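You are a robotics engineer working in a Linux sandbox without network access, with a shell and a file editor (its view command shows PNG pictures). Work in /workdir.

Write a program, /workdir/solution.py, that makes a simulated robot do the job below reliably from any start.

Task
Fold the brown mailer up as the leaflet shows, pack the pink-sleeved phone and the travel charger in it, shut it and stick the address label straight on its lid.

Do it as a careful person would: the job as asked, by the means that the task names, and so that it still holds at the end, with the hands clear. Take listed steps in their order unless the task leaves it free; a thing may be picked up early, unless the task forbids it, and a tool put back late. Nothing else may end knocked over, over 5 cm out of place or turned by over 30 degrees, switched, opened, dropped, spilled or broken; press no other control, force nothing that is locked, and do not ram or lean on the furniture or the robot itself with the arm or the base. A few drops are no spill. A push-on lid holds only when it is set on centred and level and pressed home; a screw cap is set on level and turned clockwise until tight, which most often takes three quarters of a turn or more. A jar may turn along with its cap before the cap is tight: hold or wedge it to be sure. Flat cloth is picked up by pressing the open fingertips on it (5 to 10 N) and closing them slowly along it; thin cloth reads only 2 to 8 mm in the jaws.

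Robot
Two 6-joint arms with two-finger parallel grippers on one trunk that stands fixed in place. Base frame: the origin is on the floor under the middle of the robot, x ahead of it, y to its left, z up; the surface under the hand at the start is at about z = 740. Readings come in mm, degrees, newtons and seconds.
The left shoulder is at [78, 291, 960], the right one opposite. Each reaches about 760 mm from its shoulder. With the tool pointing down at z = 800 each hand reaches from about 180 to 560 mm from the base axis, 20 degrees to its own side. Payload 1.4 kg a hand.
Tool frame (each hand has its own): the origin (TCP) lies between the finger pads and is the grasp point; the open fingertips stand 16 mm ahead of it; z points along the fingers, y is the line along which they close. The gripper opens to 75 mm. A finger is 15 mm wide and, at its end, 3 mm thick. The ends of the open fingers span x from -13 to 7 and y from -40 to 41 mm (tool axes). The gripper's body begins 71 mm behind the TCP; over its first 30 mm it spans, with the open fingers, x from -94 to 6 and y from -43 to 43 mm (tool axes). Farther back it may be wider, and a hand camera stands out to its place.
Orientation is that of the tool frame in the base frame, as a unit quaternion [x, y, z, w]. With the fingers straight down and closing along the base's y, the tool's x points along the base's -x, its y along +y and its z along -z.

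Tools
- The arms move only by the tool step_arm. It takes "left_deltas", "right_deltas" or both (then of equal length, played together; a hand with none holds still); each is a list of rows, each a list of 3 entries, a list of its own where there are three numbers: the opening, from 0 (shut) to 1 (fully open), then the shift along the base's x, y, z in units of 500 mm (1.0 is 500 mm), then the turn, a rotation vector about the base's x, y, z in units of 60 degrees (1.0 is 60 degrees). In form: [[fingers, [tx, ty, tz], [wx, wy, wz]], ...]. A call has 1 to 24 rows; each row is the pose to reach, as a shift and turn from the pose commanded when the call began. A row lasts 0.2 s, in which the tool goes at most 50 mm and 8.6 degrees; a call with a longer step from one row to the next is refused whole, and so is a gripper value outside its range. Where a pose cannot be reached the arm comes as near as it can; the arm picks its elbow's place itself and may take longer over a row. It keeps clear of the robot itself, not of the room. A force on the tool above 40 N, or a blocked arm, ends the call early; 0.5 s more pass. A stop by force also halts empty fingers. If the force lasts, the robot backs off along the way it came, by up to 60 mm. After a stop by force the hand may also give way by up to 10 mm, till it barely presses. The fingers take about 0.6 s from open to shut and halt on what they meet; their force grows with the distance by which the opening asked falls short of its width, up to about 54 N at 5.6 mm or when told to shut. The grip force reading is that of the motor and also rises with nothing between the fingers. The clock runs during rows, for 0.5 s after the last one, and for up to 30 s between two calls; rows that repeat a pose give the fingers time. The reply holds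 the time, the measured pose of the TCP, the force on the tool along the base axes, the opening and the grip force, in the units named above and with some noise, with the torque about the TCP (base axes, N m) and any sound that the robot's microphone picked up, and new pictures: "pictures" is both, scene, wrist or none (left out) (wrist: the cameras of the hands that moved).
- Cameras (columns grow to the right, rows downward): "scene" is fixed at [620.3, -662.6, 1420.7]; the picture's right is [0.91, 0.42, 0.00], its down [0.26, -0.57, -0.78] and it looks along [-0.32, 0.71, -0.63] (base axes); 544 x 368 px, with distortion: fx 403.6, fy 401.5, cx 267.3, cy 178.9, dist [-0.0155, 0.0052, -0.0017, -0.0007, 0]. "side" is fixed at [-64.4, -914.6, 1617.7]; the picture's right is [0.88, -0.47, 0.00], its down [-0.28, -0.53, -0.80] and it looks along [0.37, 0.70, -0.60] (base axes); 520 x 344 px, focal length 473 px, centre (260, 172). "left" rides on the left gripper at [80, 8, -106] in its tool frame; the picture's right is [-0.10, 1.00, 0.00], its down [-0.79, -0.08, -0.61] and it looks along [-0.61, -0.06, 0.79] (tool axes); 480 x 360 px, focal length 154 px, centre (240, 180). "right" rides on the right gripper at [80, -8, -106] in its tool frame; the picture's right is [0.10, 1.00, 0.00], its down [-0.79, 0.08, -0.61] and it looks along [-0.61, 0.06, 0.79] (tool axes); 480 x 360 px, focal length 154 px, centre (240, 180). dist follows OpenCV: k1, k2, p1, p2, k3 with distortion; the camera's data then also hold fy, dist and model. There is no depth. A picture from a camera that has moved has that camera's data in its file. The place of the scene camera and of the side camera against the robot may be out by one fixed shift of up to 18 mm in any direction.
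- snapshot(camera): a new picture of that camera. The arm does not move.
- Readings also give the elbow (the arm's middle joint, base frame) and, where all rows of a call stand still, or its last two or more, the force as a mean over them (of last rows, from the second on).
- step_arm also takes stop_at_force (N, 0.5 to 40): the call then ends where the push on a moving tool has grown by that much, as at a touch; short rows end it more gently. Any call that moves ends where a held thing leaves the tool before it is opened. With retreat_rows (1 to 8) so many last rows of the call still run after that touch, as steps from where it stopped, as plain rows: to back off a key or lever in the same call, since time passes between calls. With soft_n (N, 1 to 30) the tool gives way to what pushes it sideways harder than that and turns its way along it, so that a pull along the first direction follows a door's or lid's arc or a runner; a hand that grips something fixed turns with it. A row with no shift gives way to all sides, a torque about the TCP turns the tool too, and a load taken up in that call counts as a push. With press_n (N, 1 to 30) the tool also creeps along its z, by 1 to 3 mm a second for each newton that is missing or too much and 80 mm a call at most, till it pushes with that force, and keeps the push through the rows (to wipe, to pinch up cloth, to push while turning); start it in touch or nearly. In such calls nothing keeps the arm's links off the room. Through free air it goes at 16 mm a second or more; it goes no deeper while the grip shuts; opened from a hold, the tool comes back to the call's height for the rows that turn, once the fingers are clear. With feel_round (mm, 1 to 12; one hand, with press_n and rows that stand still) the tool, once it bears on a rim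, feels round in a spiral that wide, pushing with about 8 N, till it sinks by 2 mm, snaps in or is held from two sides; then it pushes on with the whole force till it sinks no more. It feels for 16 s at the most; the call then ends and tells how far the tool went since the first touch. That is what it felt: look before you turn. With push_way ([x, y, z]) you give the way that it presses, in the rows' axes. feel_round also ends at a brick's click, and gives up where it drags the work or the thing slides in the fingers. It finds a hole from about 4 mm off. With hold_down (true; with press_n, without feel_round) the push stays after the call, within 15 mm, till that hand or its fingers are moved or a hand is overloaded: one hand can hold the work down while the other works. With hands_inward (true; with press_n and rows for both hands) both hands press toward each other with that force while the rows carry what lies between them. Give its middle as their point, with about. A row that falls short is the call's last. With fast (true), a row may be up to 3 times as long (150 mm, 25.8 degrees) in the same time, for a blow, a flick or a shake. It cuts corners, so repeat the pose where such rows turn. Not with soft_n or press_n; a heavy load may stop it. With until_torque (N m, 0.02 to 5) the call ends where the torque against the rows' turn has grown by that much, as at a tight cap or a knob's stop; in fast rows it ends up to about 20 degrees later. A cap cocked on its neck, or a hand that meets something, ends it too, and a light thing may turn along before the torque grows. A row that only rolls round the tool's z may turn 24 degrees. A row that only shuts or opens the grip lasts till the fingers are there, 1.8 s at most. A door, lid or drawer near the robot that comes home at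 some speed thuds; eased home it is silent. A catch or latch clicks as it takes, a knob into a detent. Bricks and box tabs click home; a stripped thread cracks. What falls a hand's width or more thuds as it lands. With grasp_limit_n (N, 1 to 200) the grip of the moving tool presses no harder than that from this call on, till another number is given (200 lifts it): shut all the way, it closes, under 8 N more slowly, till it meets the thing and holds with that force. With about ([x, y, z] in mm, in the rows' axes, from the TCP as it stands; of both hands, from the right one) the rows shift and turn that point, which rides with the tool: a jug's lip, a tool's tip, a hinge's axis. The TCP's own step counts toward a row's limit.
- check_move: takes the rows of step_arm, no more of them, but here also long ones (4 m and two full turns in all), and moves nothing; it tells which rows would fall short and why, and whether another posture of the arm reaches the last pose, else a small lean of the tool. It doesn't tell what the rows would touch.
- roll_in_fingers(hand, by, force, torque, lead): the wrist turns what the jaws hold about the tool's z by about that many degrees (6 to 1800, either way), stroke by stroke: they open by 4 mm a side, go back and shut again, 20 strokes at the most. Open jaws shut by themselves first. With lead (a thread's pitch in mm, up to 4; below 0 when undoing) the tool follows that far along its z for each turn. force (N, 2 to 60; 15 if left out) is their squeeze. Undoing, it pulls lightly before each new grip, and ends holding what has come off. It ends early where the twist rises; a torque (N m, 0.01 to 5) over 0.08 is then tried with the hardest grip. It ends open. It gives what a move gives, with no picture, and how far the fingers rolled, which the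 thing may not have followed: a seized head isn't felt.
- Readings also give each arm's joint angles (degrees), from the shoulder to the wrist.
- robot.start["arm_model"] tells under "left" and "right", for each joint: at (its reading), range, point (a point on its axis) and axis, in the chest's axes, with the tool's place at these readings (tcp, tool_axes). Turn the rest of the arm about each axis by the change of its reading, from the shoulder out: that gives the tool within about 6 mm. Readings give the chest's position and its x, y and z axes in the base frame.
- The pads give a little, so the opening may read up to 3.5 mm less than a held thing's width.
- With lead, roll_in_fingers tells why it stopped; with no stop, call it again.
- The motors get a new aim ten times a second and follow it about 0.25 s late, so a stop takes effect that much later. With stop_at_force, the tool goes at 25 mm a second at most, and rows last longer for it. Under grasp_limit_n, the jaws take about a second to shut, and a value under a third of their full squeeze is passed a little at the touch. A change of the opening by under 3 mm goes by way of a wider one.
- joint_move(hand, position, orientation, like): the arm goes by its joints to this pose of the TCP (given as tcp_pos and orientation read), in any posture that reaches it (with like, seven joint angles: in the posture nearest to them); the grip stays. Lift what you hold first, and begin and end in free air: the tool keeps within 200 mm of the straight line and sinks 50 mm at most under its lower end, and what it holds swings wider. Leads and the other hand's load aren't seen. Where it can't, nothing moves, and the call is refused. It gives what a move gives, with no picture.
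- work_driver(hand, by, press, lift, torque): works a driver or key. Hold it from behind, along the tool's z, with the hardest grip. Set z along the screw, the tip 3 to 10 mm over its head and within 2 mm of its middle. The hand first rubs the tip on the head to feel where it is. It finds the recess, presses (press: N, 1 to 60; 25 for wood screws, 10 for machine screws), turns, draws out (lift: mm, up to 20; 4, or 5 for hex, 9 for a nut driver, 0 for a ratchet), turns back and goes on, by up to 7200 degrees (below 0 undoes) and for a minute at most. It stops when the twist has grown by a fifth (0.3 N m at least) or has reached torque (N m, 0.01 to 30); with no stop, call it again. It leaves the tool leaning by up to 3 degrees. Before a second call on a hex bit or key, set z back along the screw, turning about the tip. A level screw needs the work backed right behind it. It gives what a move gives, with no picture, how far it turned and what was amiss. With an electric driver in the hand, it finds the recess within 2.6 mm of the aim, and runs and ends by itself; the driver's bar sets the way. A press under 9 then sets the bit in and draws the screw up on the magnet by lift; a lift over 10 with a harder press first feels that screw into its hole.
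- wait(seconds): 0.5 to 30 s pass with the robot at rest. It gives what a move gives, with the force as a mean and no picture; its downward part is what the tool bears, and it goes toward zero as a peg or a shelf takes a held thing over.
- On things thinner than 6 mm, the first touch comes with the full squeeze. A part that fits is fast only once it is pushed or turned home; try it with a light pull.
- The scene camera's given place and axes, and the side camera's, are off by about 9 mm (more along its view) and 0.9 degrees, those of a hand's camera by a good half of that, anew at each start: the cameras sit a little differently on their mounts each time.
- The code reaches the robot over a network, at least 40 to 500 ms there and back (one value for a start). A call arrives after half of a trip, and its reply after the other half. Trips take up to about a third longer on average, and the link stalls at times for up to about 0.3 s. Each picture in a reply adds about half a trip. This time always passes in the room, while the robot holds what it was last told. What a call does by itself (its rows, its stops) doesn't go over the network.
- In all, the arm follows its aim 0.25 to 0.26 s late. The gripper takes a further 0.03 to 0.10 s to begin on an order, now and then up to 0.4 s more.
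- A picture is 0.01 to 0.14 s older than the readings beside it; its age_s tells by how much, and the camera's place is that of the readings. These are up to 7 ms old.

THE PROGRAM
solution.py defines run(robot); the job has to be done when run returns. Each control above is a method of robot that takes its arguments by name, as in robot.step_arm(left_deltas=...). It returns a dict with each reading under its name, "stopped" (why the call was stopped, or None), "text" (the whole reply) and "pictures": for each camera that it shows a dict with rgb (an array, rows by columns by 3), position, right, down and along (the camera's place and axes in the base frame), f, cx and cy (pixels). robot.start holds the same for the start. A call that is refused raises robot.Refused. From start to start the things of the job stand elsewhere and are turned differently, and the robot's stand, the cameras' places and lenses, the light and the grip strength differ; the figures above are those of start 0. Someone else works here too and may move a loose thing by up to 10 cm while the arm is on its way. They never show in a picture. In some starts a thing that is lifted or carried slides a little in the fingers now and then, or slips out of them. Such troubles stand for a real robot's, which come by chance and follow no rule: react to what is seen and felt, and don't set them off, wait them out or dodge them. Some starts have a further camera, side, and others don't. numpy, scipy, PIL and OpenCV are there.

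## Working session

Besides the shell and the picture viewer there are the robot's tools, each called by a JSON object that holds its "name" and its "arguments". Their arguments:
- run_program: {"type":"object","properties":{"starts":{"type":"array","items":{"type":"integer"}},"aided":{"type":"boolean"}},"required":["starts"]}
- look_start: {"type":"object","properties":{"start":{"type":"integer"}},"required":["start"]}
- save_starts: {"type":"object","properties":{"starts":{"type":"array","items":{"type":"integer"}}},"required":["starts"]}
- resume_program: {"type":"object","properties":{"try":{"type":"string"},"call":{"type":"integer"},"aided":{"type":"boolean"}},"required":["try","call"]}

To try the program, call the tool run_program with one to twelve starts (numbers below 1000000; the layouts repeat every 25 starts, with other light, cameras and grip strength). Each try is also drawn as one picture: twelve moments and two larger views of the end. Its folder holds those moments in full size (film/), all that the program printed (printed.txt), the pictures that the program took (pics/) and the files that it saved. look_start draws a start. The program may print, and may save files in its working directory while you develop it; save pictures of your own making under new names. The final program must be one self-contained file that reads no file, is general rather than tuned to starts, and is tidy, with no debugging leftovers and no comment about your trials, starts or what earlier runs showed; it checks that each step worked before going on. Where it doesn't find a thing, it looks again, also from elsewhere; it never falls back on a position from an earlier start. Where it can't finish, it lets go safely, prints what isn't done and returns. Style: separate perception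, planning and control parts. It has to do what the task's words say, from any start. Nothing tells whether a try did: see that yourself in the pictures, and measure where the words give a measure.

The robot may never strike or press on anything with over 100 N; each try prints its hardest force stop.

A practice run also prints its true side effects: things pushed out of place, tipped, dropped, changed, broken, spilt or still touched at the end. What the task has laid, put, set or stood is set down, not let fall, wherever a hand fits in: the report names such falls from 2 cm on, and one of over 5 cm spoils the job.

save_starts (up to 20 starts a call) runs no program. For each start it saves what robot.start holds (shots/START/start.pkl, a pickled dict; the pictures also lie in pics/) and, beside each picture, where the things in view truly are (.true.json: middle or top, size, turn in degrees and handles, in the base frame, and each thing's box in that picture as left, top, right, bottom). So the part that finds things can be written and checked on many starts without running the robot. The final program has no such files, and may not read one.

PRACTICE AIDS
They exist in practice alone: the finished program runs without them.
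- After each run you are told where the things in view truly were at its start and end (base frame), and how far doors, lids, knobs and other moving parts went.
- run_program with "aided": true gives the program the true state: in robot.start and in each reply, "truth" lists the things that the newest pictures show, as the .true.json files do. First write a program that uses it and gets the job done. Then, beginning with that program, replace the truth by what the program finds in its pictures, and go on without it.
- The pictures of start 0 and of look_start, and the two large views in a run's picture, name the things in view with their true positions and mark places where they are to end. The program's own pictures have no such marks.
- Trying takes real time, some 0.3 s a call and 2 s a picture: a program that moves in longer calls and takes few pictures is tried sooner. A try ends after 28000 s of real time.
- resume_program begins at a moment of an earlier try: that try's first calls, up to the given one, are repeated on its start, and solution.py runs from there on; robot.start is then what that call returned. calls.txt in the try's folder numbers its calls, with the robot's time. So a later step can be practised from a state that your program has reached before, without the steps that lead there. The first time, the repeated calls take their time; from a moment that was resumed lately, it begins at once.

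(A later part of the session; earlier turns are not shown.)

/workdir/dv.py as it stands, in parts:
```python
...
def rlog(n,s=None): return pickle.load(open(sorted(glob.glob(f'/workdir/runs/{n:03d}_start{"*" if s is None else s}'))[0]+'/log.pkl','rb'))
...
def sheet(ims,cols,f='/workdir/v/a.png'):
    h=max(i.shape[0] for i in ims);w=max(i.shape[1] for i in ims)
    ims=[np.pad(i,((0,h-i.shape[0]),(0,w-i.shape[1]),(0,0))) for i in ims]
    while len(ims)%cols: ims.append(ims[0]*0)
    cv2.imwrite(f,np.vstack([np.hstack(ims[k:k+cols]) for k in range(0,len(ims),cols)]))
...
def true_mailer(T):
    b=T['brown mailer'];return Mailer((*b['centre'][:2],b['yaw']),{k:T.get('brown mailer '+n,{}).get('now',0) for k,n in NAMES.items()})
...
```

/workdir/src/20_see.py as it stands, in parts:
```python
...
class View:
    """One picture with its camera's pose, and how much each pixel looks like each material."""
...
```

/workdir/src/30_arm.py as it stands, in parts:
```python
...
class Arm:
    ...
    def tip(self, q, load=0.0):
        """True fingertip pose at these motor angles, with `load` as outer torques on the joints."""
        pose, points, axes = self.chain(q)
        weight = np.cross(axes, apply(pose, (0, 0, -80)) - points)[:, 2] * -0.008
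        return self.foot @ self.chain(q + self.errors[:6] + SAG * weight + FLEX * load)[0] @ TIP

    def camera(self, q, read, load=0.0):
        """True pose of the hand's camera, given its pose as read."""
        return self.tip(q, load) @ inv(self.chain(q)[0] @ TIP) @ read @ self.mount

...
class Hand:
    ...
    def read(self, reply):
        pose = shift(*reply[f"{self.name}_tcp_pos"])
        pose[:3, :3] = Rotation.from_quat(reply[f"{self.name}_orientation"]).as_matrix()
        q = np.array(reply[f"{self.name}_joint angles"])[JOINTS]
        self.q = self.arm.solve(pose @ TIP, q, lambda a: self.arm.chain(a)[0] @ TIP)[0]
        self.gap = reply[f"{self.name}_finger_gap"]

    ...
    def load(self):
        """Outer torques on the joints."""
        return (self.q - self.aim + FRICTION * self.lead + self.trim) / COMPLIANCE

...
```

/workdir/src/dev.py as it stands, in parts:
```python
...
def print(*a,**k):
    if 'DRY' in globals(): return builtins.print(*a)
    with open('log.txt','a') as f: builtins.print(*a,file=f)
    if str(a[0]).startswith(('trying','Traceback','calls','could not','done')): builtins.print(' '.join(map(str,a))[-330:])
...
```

```bash
cd /workdir && sed -n 330,540p src/55_moves.py; cat src/dev.py src/x31.py src/x34.py; cat dv.py tb.py
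```

```text
        """Squeeze the rolled side wall, then draw the fingers down it as they ease, which sets its tabs in their slots."""
        name = SIDE_HAND[side]

        def pinch(gap, z, step=SLOW):
            return self.at(side, EAR_U, -18, z, 0, 19, -1, gap=gap, step=step)

        self.rig.heard = ""
        for _ in range(2):
            self.rig.move({name: [pinch(14, 24, 8)] + [pinch(4, 24)] * 2})
            tell(self, 'squeezed', name)
            self.rig.move({name: [pinch(7, 11, BRISK)] + [pinch(*pair) for pair in np.linspace((7, 11), (12, 4), 20)]})
            tell(self, 'eased', name)
            self.rig.move({name: [pinch(22, 4)] * 2})
            tell(self, 'open', name)
            if "click" in self.rig.heard:
                break
            self.rig.move({name: pinch(22, 24, 10)})
        self.let_go(side, 26, 70)
        self.mailer.folds.update({(crease, side): 90 for crease in SIDE_CREASES})
        self.park(side)
        self.lift_off(-side)

    def press_home(self, side):
        """Press on the top of a side wall, so that its tabs go all the way into their slots."""
        hand = self.rig[SIDE_HAND[side]]

        def stop(above, force=0.0, step=SLOW):
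            return self.at(side, HALF_U - 2, -8, WALL + CARD + above, 90, 5, -5, gap=0, step=step, push=(0, 0, -force))

        self.travel(side, stop(35, 0, FAST), stop(9, 0, BRISK))
        self.rig.settle(hand.name)
        self.rig.move({hand.name: stop(0, 5, 4)})
        tell(self, 'p5', hand.name)
        if hand.place[2] > hand.goal[2, 3] - 4:
            self.rig.move({hand.name: [stop(0, 18, 10)] * 2})
            tell(self, 'p18', hand.name)
        self.rig.move({hand.name: [stop(0, 0, BRISK), stop(45, 0, BRISK)]})

    def fold_wing(self, side, angle=168):
        """Push a wing round with the shut fingers, so far that it springs back to a right angle."""
        name, wing = SIDE_HAND[side], ("wing", 1)
        spot = Swing(wing, -66, 38, wing, {"back": 89})

        def stop(fold, push=0.0, step=10, out=0.0, clear=0.0):
            heading = np.interp(fold, (0, 50, 165), (92, 88, 20))
            flank = FINGER * abs(cosd(fold + heading - 90))
            return self.at(side, *spot.point(fold, out, flank + clear), heading, 60, 0, gap=0, step=step,
                           push=spot.force(fold, 0, push))

        self.clamp(-side, "back", 5)
        self.travel(side, stop(0, 0, FAST, 40, 12), stop(0, 0, BRISK, 0, 12), stop(0, 0, BRISK))
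        tell(self, 'behind', name)
        for lo, hi in ((0, 40), (40, 90), (90, 140), (140, angle)):
            self.rig.move({name: [stop(a, 2.8 * min(1, a / 10)) for a in sweep(lo, hi)]})
            tell(self, 'wing%d' % hi, name)
        rest = rest_angle(angle)
        self.rig.move({name: [stop(a, 2.8 * max(0, (a - rest) / (angle - rest)), BRISK) for a in sweep(angle, rest - 10, 15)]
                       + [stop(rest - 10, 0, FAST, 0, 35)]})
        self.mailer.folds["wing", side] = rest
        self.park(side)
        self.let_go(-side, 60)

    def crank_tuck(self, side, angle=78):
        """Take the tuck flap between the fingers and turn it forward."""
        name = SIDE_HAND[side]
        self.clamp(side, "back", 5)

        def stop(fold):
            grip = Swing("tuck", 68, TUCK - 14, "tuck", {"back": np.interp(fold, (0, 20), (89, 86))})
            turns = turns_of(rx(fold - np.interp(fold, (0, 20), (0, 3))) @ rz(90) @ rx(52))
            return self.at(side, *grip.point(fold, 0, -CARD / 2), *turns, gap=0, step=10, push=(0, 0, -1))

        self.rig.move({name: [stop(a) for a in sweep(0, angle)]})
        tell(self, 'tuck', name)
        self.mailer.folds.update(back=86, lid=0, tuck=angle)

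    def shut_lid(self, side):
        """Take the tuck flap over from the other hand, lead it inside the front wall and press the lid shut.

        This side's fingertip bears on the flap; the other hand joins in on the lid.
        """
        name, other = SIDE_HAND[side], SIDE_HAND[-side]
        first = self.mailer.folds["tuck"]

        def back(lid):
            return np.interp(lid, (0, 16), (86, 90))

        def on_tuck(lid, tuck, share, lid_share=None, clear=0.0, step=8):
            spot = Swing("tuck", 18, TUCK_SPOT, "tuck", {"back": back(lid), "lid": lid})
            slope = back(lid) + lid + tuck - 180
            lean = np.interp(slope, (-14, 75), (5, 55))
            turns = turns_of(rx(lean) @ rz(90) @ rx(np.interp(lean, (0, 55), (20, 10))))
            force = tuck_force(lid, tuck, lid_share or 0, share) * (0, lid_share is not None, 1)
            return self.at(side, *spot.point(tuck, 0, clear + 1), *turns, gap=0, step=step, push=spot.frame(tuck)[:3, :3] @ force)

        def on_lid(lid, push, clear=0.0, step=8):
            spot = Swing("lid", 4, 38, "lid", {"back": back(lid)})
            return self.at(-side, *spot.point(lid, 0, 2.5 + clear), 90, 22, 0, gap=0, step=step, push=spot.force(lid, 0, push))

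        self.travel(side, on_tuck(0, first, 0, clear=28, step=FAST), on_tuck(0, first, 0, clear=5, step=BRISK))
        self.rig.settle(name)
        self.rig.move({name: on_tuck(0, first, 0.65, 0.35, step=SLOW)})
        tell(self, 'on', name)
        self.let_go(-side, 28)
        self.rig.move({name: [on_tuck(lid, tuck, 1, 1) for lid, tuck in ((3, 84), (7, 90), (16, 96), (26, 98), (36, 99), (44, 100))]})
        tell(self, 'half', name)
        self.mailer.folds.update(back=90, lid=44, tuck=100)
        self.travel(-side, on_lid(44, 0, 35, FAST), on_lid(44, 0, 5, BRISK), on_lid(44, 2.5, 0, SLOW))
        tell(self, 'both', name, other)
        self.rig.move({name: [on_tuck(46, 108, 1), on_tuck(48, 115, 1)], other: [on_lid(46, 4.5), on_lid(48, 6)]})
        tell(self, 'bent', name, other)
        for lids in ((52, 56), (60, 63), (66, 68)):
            self.rig.move({name: [on_tuck(lid, 113, 0.8) for lid in lids], other: [on_lid(lid, 5.5) for lid in lids]})
            tell(self, 'in%d' % lids[1], name, other)
        self.rig.move({name: [on_tuck(68, 100, 0), backed(on_tuck(68, 100, 0, step=BRISK), 35)]})
        tell(self, 'off', name, other, pic=name)
        self.rig.move({other: [on_lid(lid, 8) for lid in sweep(68, 88)]})
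        tell(self, 'down', other)
        self.rig.move({other: [on_lid(92, 14)] * 2})
        tell(self, 'home', other)
        self.rig.move({other: [on_lid(90, 0, 0, BRISK), on_lid(90, 0, 40, BRISK)]})
        self.mailer.folds.update(lid=90, tuck=90)

    def pick(self, thing, grasp):
        """Take the phone or the charger with the left hand and lift it a little."""
        hand = self.rig["left"]

        def stop(rise, gap=None, step=BRISK):
            return Stop(shift(0, 0, rise) @ thing.pose @ grasp, gap, step)

        self.rig.move({hand.name: stop(24, OPEN)})
        self.rig.settle(hand.name)
        self.rig.move({hand.name: [stop(0, None, SLOW)] + [stop(0, 0)] * 3})
        tell(self, 'grip', 'left')
        self.rig.move({hand.name: stop(30)}, carrying=True)
        if abs(hand.gap - thing.kind.size[1]) > 6:
            raise Trouble(f"the {thing.kind.name} is not in the fingers")

    def put(self, thing, grasp, height):
        """Bring the held thing over from this height and set it down."""
        hand = self.rig["left"]

        def stop(rise, step, force=0.0):
            return Stop(shift(0, 0, rise) @ thing.pose @ grasp, None, step, (0, 0, -force))

        self.rig.move({hand.name: raised(Stop(hand.goal, None, BRISK), max(0, TABLE_Z + height - hand.goal[2, 3]))}, carrying=True)
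        self.travel(-1, stop(height - thing.foot - grasp[2, 3], 25), carrying=True)
        self.rig.settle(hand.name)
        self.rig.move({hand.name: stop(10, 8)}, carrying=True)
        tell(self, 'low', 'left')
        self.rig.move({hand.name: stop(0, 3, 2)}, carrying=True)
        tell(self, 'set', 'left')
        here = Stop(hand.pose, None, SLOW)
        self.rig.move({hand.name: [here] + [here._replace(gap=thing.kind.size[1] + 6)] * 3
                       + [raised(here, 25), raised(here._replace(step=BRISK), max(50, height - thing.foot))]})

    def peel_label(self, label, turns):
        """Pinch the label's free end, from below and above, and draw it off the feeder."""
        def stop(v, z, gap, step=2):
            return Stop(label.pose @ label_stance(v, z, gap, *turns), gap, step)

        self.rig.move({"right": stop(-41, -9, 50, BRISK)})
        self.rig.settle("right")
        self.rig.move({"right": [stop(-34, -11, 50), stop(-29, -8, 50), stop(-26, -2, 50), stop(-23, 4, 50), stop(-20, 9, 40)]})
        self.rig.move({"right": [stop(-20, 9, gap, SLOW) for gap in (32, 24, 16, 8, 0, 0)]})
        tell(self, 'shut', 'right')
        self.rig.move({"right": [stop(-20, 25, 0, 4), stop(-12, 50, 0, 4), stop(0, 85, 0, SLOW)]})

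    def lay_label(self, turns, u=LABEL_U, v=0.0):
        """Let the label's far end touch the lid, roll the rest down, pin it with the other hand and slide out."""
        lean, free = 52, 62

        def stop(along, z, gap=0, step=3):
            return Stop(self.mailer.pose @ shift(u, v, LID_TOP) @ label_stance(along, z, gap, lean, *turns), gap, step)

        def pin(z, step, force=0.0):
            return self.at(-1, -LABEL_U, 26, LID_TOP + z, 90, 25, 0, gap=0, step=step, push=(0, 0, -force))

        self.travel(1, stop(-10, 74, 0, 20), stop(40 - free * sind(lean), free * cosd(lean) + 6, 0, SLOW))
        self.rig.settle("right")
        self.rig.move({"right": [stop(40 - free * cosd(a), free * sind(a)) for a in (38, 30, 22, 14, 9)] + [stop(-20, 6)]})
        tell(self, 'laid', 'right')
        self.travel(-1, pin(30, FAST), pin(5, BRISK), pin(0, SLOW, 5))
        self.rig.move({"right": [stop(-20, 6, gap, SLOW) for gap in (5, 10, 16, 22)]})
        self.rig.move({"right": [stop(-48, 6, 22), stop(-70, 30, 22, 10)]})
        self.park(1)
        self.lift_off(-1, 25)

    def wipe_label(self, u, v):
        """Stroke the label down with the shut fingers, lane by lane, while the other hand holds the mailer."""
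        def stop(lane, along, rise=0.0, force=0.0, step=8):
            return self.at(1, u + lane, v + along, LID_TOP + rise, 0, 18, 15, gap=0, step=step, push=(0, 0, -force))

        self.hold(-1, 74, 0, 12, (0, 10, 22), LID_TOP)
        self.travel(1, stop(0, 34, 30, 0, FAST))
        for lane in (0, -22, 22):
            self.rig.move({"right": [stop(lane, 34, 8), stop(lane, 34, 0, 4, SLOW), stop(lane, -34, 0, 4)]})
            tell(self, 'wiped', 'right')
            self.rig.move({"right": [stop(lane, -34), stop(lane, -34, 10)]})
        self.park(1)
        self.lift_off(-1, 40)

    def swing_box(self, angle):
        """Turn the shut mailer to the left by pushing on the right end of its front."""
        def stop(turned, clear=0.0, z=32.0, step=SLOW, force=0.0):
            frame = self.mailer.pose @ shift(-25, 0, 0) @ rz(turned) @ shift(25, 0, 0)
            return Stop(frame @ stance(1, 85, -HALF_V - 7 - clear, z, 60, 14), 0, step, frame[:3, 1] * force)

        self.travel(1, stop(0, 12, 100, FAST), stop(0, 12, step=BRISK))
        self.rig.move({"right": [stop(a, force=3) for a in sweep(0, angle, 5)] + [stop(angle, 12), stop(angle, 12, 100, BRISK)]})
        self.mailer.place = np.array([*apply(self.mailer.pose @ shift(-25, 0, 0) @ rz(angle), (25, 0, 0))[:2], self.mailer.place[2] + angle])


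import pickle, base64, zlib, time
np.set_printoptions(precision=1,suppress=True,linewidth=200)
QUIET=()
import builtins,sys as _sys
def print(*a,**k):
    if 'DRY' in globals(): return builtins.print(*a)
    with open('log.txt','a') as f: builtins.print(*a,file=f)
    if str(a[0]).startswith(('trying','Traceback','calls','could not','done')): builtins.print(' '.join(map(str,a))[-330:])
class Spy:
    def __init__(s,robot):
        s.r=robot;s.start=robot.start;s.Refused=robot.Refused;s.log=[];s.truth={};s.n=N0;s.tag='';s.rig=None;s.shown={};s.all=False;s.note('start',{},robot.start)
    def note(s,f,k,o):
        for t in (o.get('truth') or []): s.truth[t['name']]=t;t['n']=s.n
        s.log.append(dict(f=f,n=s.n,tag=s.tag,o=o))
    def __getattr__(s,f):
        def call(**k):
            s.n+=1;o=getattr(s.r,f)(**k);s.note(f,k,o)
            extra=[l for l in o['text'].split('\n') if l and not l.startswith(('stops so','t:','left_','right_','chest','left joints','right joints','truth','picture'))]
            if extra and f!='snapshot': print('  #%d'%s.n,f,' / '.join(extra)[:220])
            return o
        return call
    def box(s):
        b=s.truth['brown mailer'];return [*b['centre'][:2],b['yaw']]
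    def angles(s):
        sh=lambda n:''.join(w[0] for w in n.split()[2:]) if n!='brown mailer lid' else 'lid'
        b=s.truth.get('brown mailer',{})
        w='%.0f,%.0f,%.0f %.0f t%s '%(*b['centre'],b['yaw'],b.get('tilt'));old=s.shown.get('box');s.shown['box']=w
        return (w if w!=old else '')+' '.join('%s=%.0f'%(sh(n),t['now']) for n,t in s.truth.items() if 'now' in t and t.get('n')==s.n and (s.all and abs(t['now'])>2 or abs(t['now']-s.shown.get(n,0))>1.5) and not s.shown.update({n:t['now']}))
def checkpoint(job,name):
    r=job.rig.robot;job.rig.robot=None;job.rig.heard=''
    def plain(x):
        if isinstance(x,Kind): return ('@K',x.name)
        if isinstance(x,dict): return {plain(k):plain(v) for k,v in x.items()}
        if isinstance(x,Table): return ('@','Table',dict(x.__dict__,room=np.minimum(x.room,255).astype(np.uint8)))
        if type(x).__module__==Rig.__module__ and hasattr(x,'__dict__') and not isinstance(x,tuple): return ('@',type(x).__name__,plain(x.__dict__))
        return x
    pickle.dump(dict(n=r.n,job=plain(job),truth=r.truth),open(f'cp_{name}.pkl','wb'));job.rig.robot=r
    print('CP',name,r.n)
def restore(spy,state=None):
    def build(x):
        if isinstance(x,dict): return {build(k):build(v) for k,v in x.items()}
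        if isinstance(x,tuple) and len(x)==2 and isinstance(x[0],str) and x[0]=='@K': return globals()[x[1].upper()]
        if isinstance(x,tuple) and len(x)==3 and isinstance(x[0],str) and x[0]=='@':
            o=object.__new__(globals()[x[1]]);o.__dict__.update(build(x[2]));return o
        return x
    d=pickle.loads(state or zlib.decompress(base64.b64decode(STATE)));job=build(d['job']);job.rig.robot=spy;spy.truth=d['truth']
    for h in job.rig.hands.values(): h.astray=True
    if getattr(job,'table',None): job.table.room=job.table.room.astype(np.float32)
    if not hasattr(job,'feeder'): t=spy.truth['label feeder'];job.feeder=on_table(*t['centre'][:2],t['yaw']);job.things={};job.table=None
    return job
def tell(job,tag,*names,pic=None):
    r=job.rig.robot;r.tag=tag
    if QUIET and tag not in QUIET: return
    r.all=bool(pic)
    if pic: [r.snapshot(camera=c) for c in pic.split()]
    B=inv(job.mailer.pose);s=tag
    for h in names:
        H=job.rig[h];s+=f' {h[0]}{apply(B,H.place)} e{B[:3,:3]@(H.place-H.goal[:3,3])} F{B[:3,:3]@H.force} g{H.gap:.0f}'
    x=''
    for sd in ('left','right'):
        o,p,q=[r.truth.get(f'brown mailer {sd} {n}',{}).get('now',0) for n in ('outer wall','wall top','inner wall')]
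        if o+p+q>230 and names and names[0]==sd and tag in ('squeezed','eased','open','p5','p18'): x+=' TAB u%.2f z%.2f'%(98.2+58.1*cosd(o)+6.8*cosd(o+p)+59*cosd(o+p+q),1.5+58.1*sind(o)+6.8*sind(o+p)+59*sind(o+p+q))
    print(' '.join(s.replace('[ ','[').split()),'|',r.angles()+x)
    r.log[-1]['tips']={h:(job.rig[h].pose,job.rig[h].gap) for h in HANDS}
NAMES={'front':'front wall','back':'back wall','lid':'lid','tuck':'tuck flap'}
for sd,w in SIDE_HAND.items(): NAMES.update({('front_ear',sd):w+' front ear',('back_ear',sd):w+' back ear',('wing',sd):w+' lid wing',('outer',sd):w+' outer wall',('top',sd):w+' wall top',('inner',sd):w+' inner wall'})
def tell_fit(job,fit):
    r=job.rig.robot;m=fit.model;s='FIT#%d %s in%d sh%.2f fo%.2f '%(r.n,m.place,fit.inliers,fit.share,fit.found);r.log[-1]['fit']=(m.place.copy(),dict(m.folds),job.mailer.place.copy(),dict(job.mailer.folds))
    if r.truth: s+='d%s '%(m.place-r.box())
    for k,a in m.folds.items():
        t=r.truth.get('brown mailer '+NAMES[k],{}).get('now',a)
        if abs(a-t)>4 or abs(a-job.mailer.folds[k])>7: s+='%s=%.0f(%.0f) '%(''.join(w[0] for w in NAMES[k].split()),a,t)
    print(' '.join(s.split()))
def steps(job,first,last=99):
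    for k,(name,step) in enumerate(Job.STEPS):
        if first<=k<=last: print('==',name,'t=%.0f'%(time.time()-T0));ok=any(job.attempt(name,step) for _ in range(2));assert ok;checkpoint(job,str(k))
T0=time.time()
def cheat(job):
    job.mailer.place[:]=job.rig.robot.box()
def sync(job,*hands):
    if 'DRY' in globals(): return
    for h in hands or HANDS: job.rig.anchor(h)
    job.rig.robot.snapshot(camera='scene');cheat(job)
def run(robot):
    global STATE,N0
    if STATES: q=np.r_[np.array(robot.start['left_joint angles'])[JOINTS],np.array(robot.start['right_joint angles'])[JOINTS]];STATE,N0,_=min(STATES,key=lambda s:np.abs(q-s[2]).sum())
    spy=Spy(robot);t=time.time()
    try: experiment(restore(spy) if STATE else Job(spy),spy)
    except Exception:
        import traceback;e=_sys.exc_info();print('Traceback',*[f'{f.name}:{f.lineno}' for f in traceback.extract_tb(e[2])],repr(e[1]))
    pickle.dump(spy.log,open('log.pkl','wb'));print('calls',spy.n,'real %.0f'%(time.time()-t))
def experiment(job,r):
    steps(job,0 if not STATE else 1)
def experiment(job,r):
    lock=Moves.lock_side;done=[]
    def spoil(s,side):
        if done: return lock(s,side)
        done.append(1);print('SPOILT');s.rig.heard='';s.let_go(side,60,70);s.mailer.folds.update({(c,side):90 for c in SIDE_CREASES});s.park(side);s.lift_off(-side)
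    if int(r.start['left_tcp_pos'][0])%3==0: Moves.lock_side=spoil
    steps(job,0)
import pickle,glob
for f in ['00_head','10_model','20_see','30_arm','40_plan','45_route']: exec(open(f'/workdir/src/{f}.py').read())
np.set_printoptions(precision=1,suppress=True,linewidth=200)
def rlog(n,s=None): return pickle.load(open(sorted(glob.glob(f'/workdir/runs/{n:03d}_start{"*" if s is None else s}'))[0]+'/log.pkl','rb'))
def tool(o,h):
    T=shift(*o[h+'_tcp_pos']);T[:3,:3]=Rotation.from_quat(o[h+'_orientation']).as_matrix();return T
def draw(view,mailer,con=None,k=2):
    I=cv2.resize((255*(view.rgb[...,::-1]/255.)**.75).astype(np.uint8),None,fx=k,fy=k,interpolation=cv2.INTER_CUBIC)
    P=lambda p:tuple(np.round(((p+.5)*k-.5)*8).astype(int).tolist())
    for ol in mailer.outlines():
        for a,b in zip(ol,np.roll(ol,-1,0)):
            pts=a+(b-a)*np.linspace(0,1,12)[:,None];ok=view.sees(pts,-100);px=view.project(pts[ok])
            for p,q in zip(px,px[1:]): cv2.line(I,P(p),P(q),(255,80,0),1,cv2.LINE_AA,3)
    if con is not None:
        for p in con.edges[con.found]: cv2.circle(I,P(p),10,(0,0,255),-1,cv2.LINE_AA,3)
    return I[::-1,::-1].copy() if view.name in HANDS else I
def sheet(ims,cols,f='/workdir/v/a.png'):
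    h=max(i.shape[0] for i in ims);w=max(i.shape[1] for i in ims)
    ims=[np.pad(i,((0,h-i.shape[0]),(0,w-i.shape[1]),(0,0))) for i in ims]
    while len(ims)%cols: ims.append(ims[0]*0)
    cv2.imwrite(f,np.vstack([np.hstack(ims[k:k+cols]) for k in range(0,len(ims),cols)]))
def views(n,s=None,cam=None):
    "all snapshots of a run as (call, View, reply)"
    for e in rlog(n,s):
        if 'left_tcp_pos' in e['o']: last=e['o']
        if e['f']=='snapshot':
            for c,p in e['o']['pictures'].items():
                if cam in (None,c):
                    V=View(c,p)
                    if c in HANDS: V.pivot=np.array(last[c+'_tcp_pos'])
                    yield e['n'],V,{**last,**e['o']}
def calibrated(n,s,count=9):
    "views of a run with poses calibrated against the true blank"
    L=rlog(n,s);st=L[0]['o'];b=[t for t in st['truth'] if t['name']=='brown mailer'][0];M=Mailer((*b['centre'][:2],b['yaw']));out=[]
    for h in HANDS:
        H=Hand(h,st);S=[];Vs=list(views(n,s,h))
        for k,V,o in Vs:
            H.read(o);V.read,V.q=V.pose,H.q;V.pose=H.arm.camera(H.q,V.read)
            if len(S)<count:
                c=align(V,M)
                if c is not None: S.append((V.q,V.read,V,c))
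        H.arm.calibrate(S,find_fingertips([x[2] for x in S]))
        for k,V,o in Vs: V.pose=H.arm.camera(V.q,V.read);V.slack=np.array([1.2]*3+[.3]*3);out.append((k,V,o))
    return M,sorted(out,key=lambda x:x[0])
NAMES={'front':'front wall','back':'back wall','lid':'lid','tuck':'tuck flap'}
for sd,w in SIDE_HAND.items(): NAMES.update({('front_ear',sd):w+' front ear',('back_ear',sd):w+' back ear',('wing',sd):w+' lid wing',('outer',sd):w+' outer wall',('top',sd):w+' wall top',('inner',sd):w+' inner wall'})
def true_mailer(T):
    b=T['brown mailer'];return Mailer((*b['centre'][:2],b['yaw']),{k:T.get('brown mailer '+n,{}).get('now',0) for k,n in NAMES.items()})
def fits(n,s,cp='0'):
    "inspections of a run: call, views, prior mailer, fitted mailer, true mailer (in the program's frame)"
    L=rlog(n,s);d=pickle.load(open(sorted(glob.glob(f'/workdir/runs/{n:03d}_start{s}'))[0]+f'/cp_{cp}.pkl','rb')) if isinstance(cp,str) else cp
    H={}
    for h in HANDS:
        a=object.__new__(Arm);a.__dict__.update(d['job'][2]['rig'][2]['hands'][h][2]['arm'][2]);H[h]=object.__new__(Hand);H[h].name,H[h].arm=h,a
    T=dict(d['truth']);pics={}
    for e in L:
        o=e['o']
        for t in o.get('truth') or []: T[t['name']]=t
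        if 'left_tcp_pos' in o and 'left_joint angles' in o: last=o
        if e['f']=='snapshot': pics.update({c:(p,last) for c,p in o['pictures'].items()})
        if 'fit' in e:
            Vs=[]
            for h in HANDS:
                V=View(h,pics[h][0]);H[h].read(pics[h][1]);V.read,V.q=V.pose,H[h].q;V.pose=H[h].arm.camera(V.q,V.read);V.pivot=H[h].arm.tip(V.q)[:3,3];V.slack=np.array([1.2]*3+[.3]*3);Vs.append(V)
            f=e['fit'];yield e['n'],Vs,Mailer(f[2],f[3]),Mailer(f[0],f[1]),true_mailer(T)
import pickle,sys,numpy as np
np.set_printoptions(precision=0,suppress=True)
L=pickle.load(open(f'runs/{int(sys.argv[1]):03d}_start{sys.argv[2]}/log.pkl','rb'));names=sys.argv[5:] or ['brown mailer']
for e in L:
    o=e['o']
    if int(sys.argv[3])<=e['n']<=int(sys.argv[4]) and 'left_tcp_pos' in o and e['f']!='snapshot':
        print(e['n'],e['f'][:4],e['tag'],np.array(o['left_tcp_pos']),np.array(o['left_force']),round(o['left_finger_gap']),np.array(o['right_tcp_pos']),np.array(o['right_force']),round(o['right_finger_gap']),[(np.array(t['centre']),t.get('yaw',t.get('now'))) for t in o.get('truth') or [] if t['name'] in names])
```

```bash
cd /workdir && cat t45.py; for s in 0 22 11; do echo "=== $s"; sed -n '/== pack/,$p' runs/076_start$s/log.txt | cut -c1-220 | head -70; done
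```

```text
exec(open('dv.py').read())
import sys
def agains(r,s):
    "left-hand snapshots that are not part of an inspection"
    L=rlog(r,s);T={};out=[]
    for i,e in enumerate(L):
        for t in e['o'].get('truth') or []: T[t['name']]=t
        if 'left_tcp_pos' in e['o']: last=e['o']
        if e['f']=='snapshot' and 'left' in e['o']['pictures'] and last['left_tcp_pos'][2]<872 and e['n']>45 and L[min(i+1,len(L)-1)]['f']!='snapshot':
            out.append((e['n'],e['o']['pictures']['left']['rgb'],last))
    return out
ims=[]
for r,s in ((76,0),(76,22)):
    A=agains(r,s);print([n for n,*_ in A])
    for n,I,o in (A[2:3]+A[-8:-7]+A[-1:] if s==0 else A[-4:]):
        I=cv2.resize((255*(I[40:280,80:400,::-1]/255.)**.75).astype(np.uint8),None,fx=1.5,fy=1.5,interpolation=cv2.INTER_CUBIC);cv2.putText(I,f'{s} {n}',(5,20),0,.7,(0,0,255),2);ims.append(I)
sheet(ims,4)
=== 0
== pack the phone and the charger t=1015
pinch r[46.2 -61.3 47.6] e[1.2 -3.2 -0. ] F[-0.3 0.3 -0.3] g2 | 396,50,743 -88 t1 lid=0 fw=88
carried r[46.1 -61.2 47.2] e[1.1 -3.1 -0.4] F[0.1 0. 0.3] g2 | 393,19,743 -65 t1 
FIT#334 [397.1 18.9 -64.7] in466 sh0.93 fo0.72 d[ 4.1 -0.1 0.3] fw=90(89) lwt=90(82) liw=90(97) rbe=85(90) rwt=90(81) riw=90(98)
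   again phone [-2.1  2.1  0. ] 38 1.0 0.47
   found phone [315.4 355.9 -78.9] 80 1.55
   again phone [-2.5  1.8  0.3] 38 1.0 0.47
   found phone [315.1 356.  -78.9] 80 1.57
   again phone [-2.7  2.  -0.2] 39 1.0 0.49
   found phone [314.9 356.3 -78.9] 80 1.56
   again phone [-2.   2.8  0.3] 38 1.0 0.47
   found phone [314.8 356.2 -78.9] 80 1.56
   again phone [-1.7  1.8  0.3] 39 1.0 0.49
   found phone [315.2 356.3 -78.8] 80 1.58
   again phone [-2.3  2.2  0.1] 38 1.0 0.47
   found phone [315.  356.3 -78.9] 80 1.57
could not pack the phone and the charger: the phone could not be moved
   again phone [-2.   1.7  0.1] 39 1.0 0.49
   found phone [315.  356.1 -79. ] 80 1.57
   again phone [-2.3  2.6  0.3] 38 1.0 0.47
   found phone [315.4 355.9 -79. ] 80 1.57
   again phone [-2.2  2.4  0.2] 38 1.0 0.47
   found phone [315.3 356.  -78.8] 80 1.56
   again phone [-2.3  2.2 -0.2] 41 1.0 0.51
grip l[-343.3 68.5 4. ] e[-0.7 -0.7 -2. ] F[0.3 -0.6 2. ] g56 | 393,19,741 -65 t0 
low l[1.1 -1.6 17. ] e[1.1 -0.6 -2. ] F[0.1 0. 0.4] g56 | 
set l[-0.9 -2.1 12.5] e[-0.9 -1.1 3.5] F[0.4 0.1 -3.6] g56 | 
   again phone [-1.3 -1.4 -0.5] 64 0.96 0.8
FIT#400 [397.1 20.5 -64.5] in443 sh0.94 fo0.68 d[4.1 1.5 0.5] lwt=90(82) liw=90(97) rbe=85(90) row=94(90) rwt=90(81) riw=90(98)
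   packed phone [ 2.1 -3.5  3. ] -0.6957647329452925
   again charger [ 0.7 -1.3 -0.7] 80 1.0 1.0
  #403 step_arm left hand out of reach, approached as far as the arm can: row 3 (row 3: the arm would meet the robot's body; short by 14.0 mm and 0.0 degrees)
trying again: a hand fell short of its goal
   found charger [ 217.6  243.2 -131.8] 80 1.72
   again charger [ 1.3 -1.8 -0.3] 80 1.0 1.0
  #420 step_arm left hand out of reach, approached as far as the arm can: row 2 (row 2: the arm would meet the robot's body; short by 8.0 mm and 0.0 degrees)
trying again: a hand fell short of its goal
   found charger [ 217.1  243.4 -131.4] 80 1.72
   again charger [ 1.8 -1.3 -0.7] 80 1.0 1.0
  #436 step_arm left hand out of reach, approached as far as the arm can: row 2 (row 2: the arm would meet the robot's body; short by 9.0 mm and 0.0 degrees)
trying again: a hand fell short of its goal
   found charger [ 217.8  243.2 -131.6] 80 1.73
   again charger [ 1.6 -1.7 -0.3] 80 1.0 1.0
  #451 step_arm left hand out of reach, approached as far as the arm can: row 2 (row 2: the arm would meet the robot's body; short by 7.0 mm and 0.0 degrees)
trying again: a hand fell short of its goal
   found charger [ 216.9  243.4 -131.5] 80 1.71
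   again charger [ 2.  -1.7 -0.5] 80 1.0 1.0
  #466 step_arm left hand out of reach, approached as far as the arm can: row 2 (row 2: the arm would meet the robot's body; short by 7.0 mm and 0.0 degrees)
trying again: a hand fell short of its goal
   found charger [ 218.   243.9 -131.5] 80 1.73
   again charger [ 0.1 -2.  -0.2] 80 1.0 1.0
  #481 step_arm left hand out of reach, approached as far as the arm can: row 2 (row 2: the arm would meet the robot's body; short by 7.0 mm and 0.0 degrees)
trying again: a hand fell short of its goal
   found charger [ 217.7  244.  -131.6] 80 1.72
could not pack the phone and the charger: the charger could not be moved
Traceback run:2303 experiment:2316 steps:2291 AssertionError()
calls 498 real 1325
=== 22
== pack the phone and the charger t=1172
pinch r[44.5 -58.5 48.8] e[-0.5 -0.4 1.3] F[-0.2 0.3 -0.8] g2 | 405,12,743 -88 t1 fw=88
carried r[43.8 -54.4 47.6] e[-1.2 3.7 0. ] F[0. -0.3 0.2] g2 | 403,23,743 -66 t1 
FIT#373 [403.5 24.2 -65.1] in524 sh0.94 fo0.78 d[0.5 1.2 0.9] lwt=90(82) liw=90(98) rbe=83(90) rwt=90(84) riw=90(95)
   again phone [-0.6  1.7  0.2] 77 1.0 0.96
grip l[-317.9 20.8 4.3] e[-0.7 -1. -1.7] F[0.2 -0.1 2.1] g56 | 403,23,741 -66 t0 
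low l[0.4 -1.4 18.5] e[0.4 -0.4 -0.5] F[0.2 0.3 -0.2] g56 | 
set l[-0.6 -2.8 8.1] e[-0.6 -1.8 -0.9] F[0.1 0.3 -2. ] g56 | 
   again phone [-1.5 -2.8  0.6] 35 0.85 0.44
trying again: the phone is nowhere to be seen
could not pack the phone and the charger: the phone is nowhere to be seen
   again charger [ 0.5  0.2 -0.1] 80 1.0 1.0
grip l[-248.6 131.4 6.4] e[-0.7 -1.7 -1.6] F[0.1 -0.3 0.1] g37 | 
low l[1.5 0.1 38.7] e[1.5 1.1 0.7] F[0.4 0. -0.9] g37 | 
set l[-1.6 -1.6 26. ] e[-1.6 -0.6 -2. ] F[0.3 -0. -1.8] g37 | 
   again charger [ 0.5 -1.1 -0.4] 42 0.72 0.53
trying again: the charger is nowhere to be seen
could not pack the phone and the charger: the charger is nowhere to be seen
Traceback run:2303 experiment:2316 steps:2291 AssertionError()
calls 499 real 1427
=== 11
== pack the phone and the charger t=1085
pinch l[-45.2 -58.2 47.8] e[-0.2 -0.1 0.2] F[-0.1 0. -0.2] g2 | 397,165,742 -90 t0 
  #360 step_arm left hand out of reach, approached as far as the arm can: row 17 (row 17: the arm would meet the other arm; short by 10.0 mm and 1.0 degrees)
could not pack the phone and the charger: a hand fell short of its goal
   again phone [-0.2  0.3  0. ] 78 0.97 0.97
grip l[-445.9 185.7 4.4] e[1.3 -0.7 -1.6] F[-0.3 -0.4 1. ] g56 | 399,50,741 -70 t0 
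  #380 step_arm left hand out of reach, approached as far as the arm can: row 9 (row 9: the arm would meet the other arm; short by 10.0 mm and 0.0 degrees)
trying again: a hand fell short of its goal
   tight route -1 8
low l[-448.6 181.9 11.5] e[-1.4 -4.5 -4.5] F[0.2 0.2 1.8] g56 | 359,-24,741 -56 t0 
set l[-449.2 181.7 4.5] e[-1.9 -4.7 -1.5] F[0.3 0.2 -1.8] g56 | 
   found phone [375.3 500.5 -89.9] 74 1.46
   again phone [-1.2  3.3  0.3] 80 1.0 1.0
grip l[-450.3 180. 3.5] e[-0.9 -1.1 -2.5] F[0.1 -0.2 1.2] g56 | 
   tight route -1 22
  #410 step_arm left hand out of reach, approached as far as the arm can: row 17 (row 17: the arm would meet the other arm; short by 10.0 mm and 0.0 degrees)
trying again: a hand fell short of its goal
   tight route -1 16
low l[-448.8 179.5 15. ] e[0.7 -1.5 -1. ] F[-0.1 -0.4 0.8] g56 | 352,-33,741 -62 t0 
set l[-449.2 176.9 4.2] e[0.3 -4.2 -1.8] F[-0. -0. -1.3] g56 | 
   found phone [371.1 499.4 -89.9] 73 1.37
   again phone [-1.6  2.   0.1] 80 1.0 1.0
grip l[-449.1 175.4 5. ] e[0.1 -0.4 -1. ] F[-0.1 -0.1 0.1] g56 | 
   tight route -1 22
  #437 step_arm left hand out of reach, approached as far as the arm can: row 17 (row 17: the arm would meet the other arm; short by 11.0 mm and 0.0 degrees)
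trying again: a hand fell short of its goal
   tight route -1 16
low l[-449.9 173.4 13.9] e[-0.7 -2.5 -2.1] F[0. 0.1 0.4] g56 | 351,-35,741 -62 t0 
set l[-450.1 171.8 5.4] e[-0.9 -4.1 -0.6] F[0.1 0.1 -2.3] g56 | 
   found phone [361.4 498.8 -90.2] 57 1.25
   again phone [2.7 2.5 0.3] 79 0.99 0.99
grip l[-451.8 169. 3.7] e[-0.5 -1.9 -2.3] F[0. -0.2 1. ] g56 | 
   tight route -1 21
  #466 step_arm left hand out of reach, approached as far as the arm can: row 17 (row 17: the arm would meet the other arm; short by 12.0 mm and 0.0 degrees)
trying again: a hand fell short of its goal
   tight route -1 16
low l[-452. 167.1 12.6] e[-0.7 -3.8 -3.4] F[0.1 0.1 1.5] g56 | 350,-36,741 -62 t0 
set l[-451.3 165.5 4.2] e[0. -5.5 -1.8] F[0.1 0.3 -1.2] g56 | 
   found phone [358.9 497.4 -90. ] 65 1.16
   again phone [-1.2  2.3  0. ] 75 0.95 0.94
grip l[-452.7 166.1 4.2] e[-0.1 1.6 -1.8] F[-0.1 -0.5 0.8] g56 | 
   tight route -1 21
  #495 step_arm left hand out of reach, approached as far as the arm can: row 17 (row 17: the arm would meet the other arm; short by 12.0 mm and 0.0 degrees)
trying again: a hand fell short of its goal
   tight route -1 16
low l[-453.4 160.7 12.1] e[-0.7 -3.8 -3.9] F[0.1 -0.1 2.3] g56 | 350,-37,741 -62 t0 
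set l[-453.5 158. 5.3] e[-0.8 -6.5 -0.7] F[0.3 0.5 -2. ] g56 | 
   found phone [352.3 494.8 -90.1] 68 1.19
   again phone [-1.9  2.6  0.1] 79 1.0 0.99
grip l[-448.3 172. 16.7] e[5.4 15.2 10.7] F[-1.1 -0.9 -5.1] g0 | 
trying again: the phone is not in the fingers
   found phone [394.  463.5 -91.5] 79 1.47
could not pack the phone and the charger: the phone could not be moved
Traceback run:2303 experiment:2316 steps:2291 AssertionError()
calls 535 real 1527
```

```bash
cd /workdir && cat > t46.py <<'EOF'
exec(open('dv.py').read())
def allviews(n,s,cam='left',cp='0'):
    L=rlog(n,s);d=pickle.load(open(sorted(glob.glob(f'/workdir/runs/{n:03d}_start{s}'))[0]+f'/cp_{cp}.pkl','rb'))
    a=object.__new__(Arm);a.__dict__.update(d['job'][2]['rig'][2]['hands'][cam][2]['arm'][2]);H=object.__new__(Hand);H.name,H.arm=cam,a
    T={}
    for i,e in enumerate(L):
        o=e['o']
        for t in o.get('truth') or []: T[t['name']]=t
        if 'left_tcp_pos' in o and 'left_joint angles' in o: last=o
        if e['f']=='snapshot' and cam in o['pictures'] and e['n']>d['n']-3:
            V=View(cam,o['pictures'][cam]);H.read(last);V.read,V.q=V.pose,H.q;V.pose=H.arm.camera(V.q,V.read);V.pivot=H.arm.tip(V.q)[:3,3];V.slack=np.array([1.2]*3+[.3]*3)
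            yield e['n'],V,dict(T),o['pictures'][cam]
if __name__=='__main__':
    import os
    out=[]
    for d in sorted(glob.glob('runs/07[0-9]_start*')):
        if not os.path.exists(d+'/cp_0.pkl') or not os.path.exists(d+'/log.pkl'): continue
        r,s=int(d[5:8]),int(d.split('start')[1])
        for n,V,T,p in allviews(r,s):
            names=[k for k in T if 'phone' in k or 'charger' in k]
            for k in names:
                t=T[k]
                if np.linalg.norm(V.pivot[:2]-t['centre'][:2])<25 and V.pivot[2]<880:
                    out.append((r,s,n,k,t['centre'],t['yaw'],p,V.pose,V.pivot,true_mailer(T).place))
    print(len(out),set(o[3] for o in out));print([(o[:3],o[3][:3],round(o[4][2])) for o in out])
    pickle.dump(out,open('hover.pkl','wb'))
EOF
python3 t46.py; python3 - <<'EOF'
import json,glob
f=glob.glob('/workdir/shots/0/pics/*scene*.true.json')[0]
for t in json.load(open(f)) if isinstance(json.load(open(f)),list) else json.load(open(f)).get('things'): 
    if 'mailer ' not in t['name']: print(t)
EOF
```

```text
98 {'travel charger', 'pink-sleeved phone'}
[((71, 7, 54), 'pin', 748), ((71, 7, 76), 'pin', 748), ((71, 7, 97), 'pin', 749), ((71, 7, 121), 'pin', 749), ((72, 12, 43), 'pin', 748), ((72, 12, 57), 'pin', 749), ((72, 12, 59), 'tra', 749), ((72, 12, 74), 'tra', 749), ((72, 3, 43), 'tra', 749), ((72, 3, 55), 'tra', 749), ((72, 7, 54), 'pin', 748), ((72, 7, 68), 'pin', 749), ((72, 7, 70), 'tra', 749), ((72, 7, 83), 'tra', 749), ((73, 11, 45), 'pin', 748), ((73, 11, 59), 'pin', 749), ((73, 11, 61), 'tra', 749), ((73, 11, 76), 'tra', 749), ((73, 2, 283), 'pin', 748), ((73, 2, 297), 'pin', 751), ((73, 2, 302), 'tra', 749), ((73, 2, 315), 'pin', 751), ((73, 2, 315), 'tra', 769), ((73, 20, 45), 'pin', 748), ((73, 20, 58), 'pin', 749), ((73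, 20, 314), 'pin', 749), ((73, 20, 328), 'pin', 751), ((73, 20, 333), 'tra', 749), ((73, 20, 346), 'pin', 751), ((73, 20, 346), 'tra', 769), ((73, 5, 45), 'pin', 748), ((73, 5, 59), 'pin', 749), ((73, 5, 61), 'tra', 749), ((73, 5, 79), 'tra', 749), ((73, 5, 94), 'tra', 749), ((76, 0, 336), 'pin', 748), ((76, 0, 340), 'pin', 748), ((76, 0, 344), 'pin', 748), ((76, 0, 348), 'pin', 748), ((76, 0, 352), 'pin', 748), ((76, 0, 356), 'pin', 748), ((76, 0, 368), 'pin', 748), ((76, 0, 372), 'pin', 748), ((76, 0, 376), 'pin', 748), ((76, 0, 380), 'pin', 748), ((76, 0, 396), 'pin', 751), ((76, 0, 402), 'tra', 749), ((76, 0, 419), 'tra', 749), ((76, 0, 435), 'tra', 749), ((76, 0, 450), 'tra', 749), ((76, 0, 465), 'tra', 749), ((76, 0, 480), 'tra', 749), ((76, 1, 55), 'tra', 749), ((76, 1, 70), 'tra', 749), ((76, 11, 45), 'pin', 748), ((76, 11, 60), 'pin', 749), ((76, 11, 62), 'tra', 749), ((76, 11, 77), 'tra', 749), ((76, 11, 371), 'pin', 749), ((76, 11, 401), 'pin', 749), ((76, 11, 429), 'pin', 749), ((76, 11, 457), 'pin', 749), ((76, 11, 486), 'pin', 749), ((76, 11, 515), 'pin', 748), ((76, 13, 310), 'pin', 748), ((76, 13, 325), 'pin', 751), ((76, 13, 330), 'tra', 749), ((76, 13, 345), 'pin', 751), ((76, 13, 345), 'tra', 769), ((76, 22, 55), 'tra', 749), ((76, 22, 70), 'tra', 749), ((76, 22, 375), 'pin', 748), ((76, 22, 389), 'pin', 751), ((76, 22, 437), 'tra', 749), ((76, 22, 453), 'pin', 751), ((76, 22, 453), 'tra', 769), ((76, 4, 303), 'pin', 748), ((76, 4, 319), 'pin', 751), ((76, 4, 324), 'tra', 749), ((76, 4, 340), 'pin', 751), ((76, 4, 340), 'tra', 769), ((76, 5, 45), 'pin', 748), ((76, 5, 60), 'pin', 749), ((76, 5, 62), 'tra', 749), ((76, 5, 76), 'tra', 749), ((76, 5, 320), 'pin', 749), ((76, 5, 336), 'pin', 751), ((76, 5, 341), 'tra', 749), ((76, 5, 355), 'pin', 751), ((76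, 5, 355), 'tra', 769), ((76, 6, 45), 'pin', 748), ((76, 6, 63), 'pin', 749), ((76, 6, 76), 'pin', 749), ((76, 6, 362), 'pin', 749), ((76, 6, 376), 'pin', 751), ((76, 6, 383), 'tra', 749), ((76, 6, 398), 'pin', 751), ((76, 6, 398), 'tra', 769)]
{'name': 'brown mailer', 'centre': [465.0, 80.0, 741.0], 'size': [196.0, 113.0, 3.0], 'yaw': 96.0, 'tilt': 0, 'foot_top_z': [740.0, 743.0], 'box': [299, 176, 361, 238]}
{'name': 'pink-sleeved phone', 'centre': [312.0, 358.0, 748.0], 'size': [132.0, 57.0, 17.0], 'yaw': 101.0, 'tilt': 0, 'foot_top_z': [740.0, 757.0], 'box': [299, 118, 324, 147]}
{'name': 'travel charger', 'centre': [215.0, 243.0, 749.0], 'size': [56.0, 38.0, 19.0], 'yaw': 48.0, 'tilt': 0, 'foot_top_z': [740.0, 759.0], 'box': [256, 136, 277, 152]}
{'name': 'address label', 'centre': [313.0, -327.0, 815.0], 'size': [60.0, 80.0, 0.0], 'yaw': -85.0, 'tilt': 0, 'foot_top_z': [814.0, 816.0], 'box': [151, 272, 208, 313]}
```

```bash
cd /workdir && cat > t47.py <<'EOF'
exec(open('dv.py').read())
H=pickle.load(open('hover.pkl','rb'))
sel=[h for h in H if (h[0],h[1],h[2]) in {(76,0,344),(76,0,396),(76,22,389),(76,22,453),(76,4,340),(76,5,355),(76,6,398),(76,13,345),(73,2,315),(73,20,346),(76,11,486),(76,6,362)} and not (h[3][0]=='p' and h[2] in (453,340,355,398,345,315,346))]
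ims=[]
for r,s,n,k,c,yaw,p,pose,piv,m in sel:
    I=cv2.resize((255*(p['rgb'][70:250,130:350,::-1]/255.)**.85).astype(np.uint8),None,fx=2,fy=2,interpolation=cv2.INTER_CUBIC);cv2.putText(I,f'{s} {n}',(5,20),0,.7,(0,0,255),2);ims.append(I)
sheet(ims,4)
EOF
python3 t47.py
```

```text
(no output)
```

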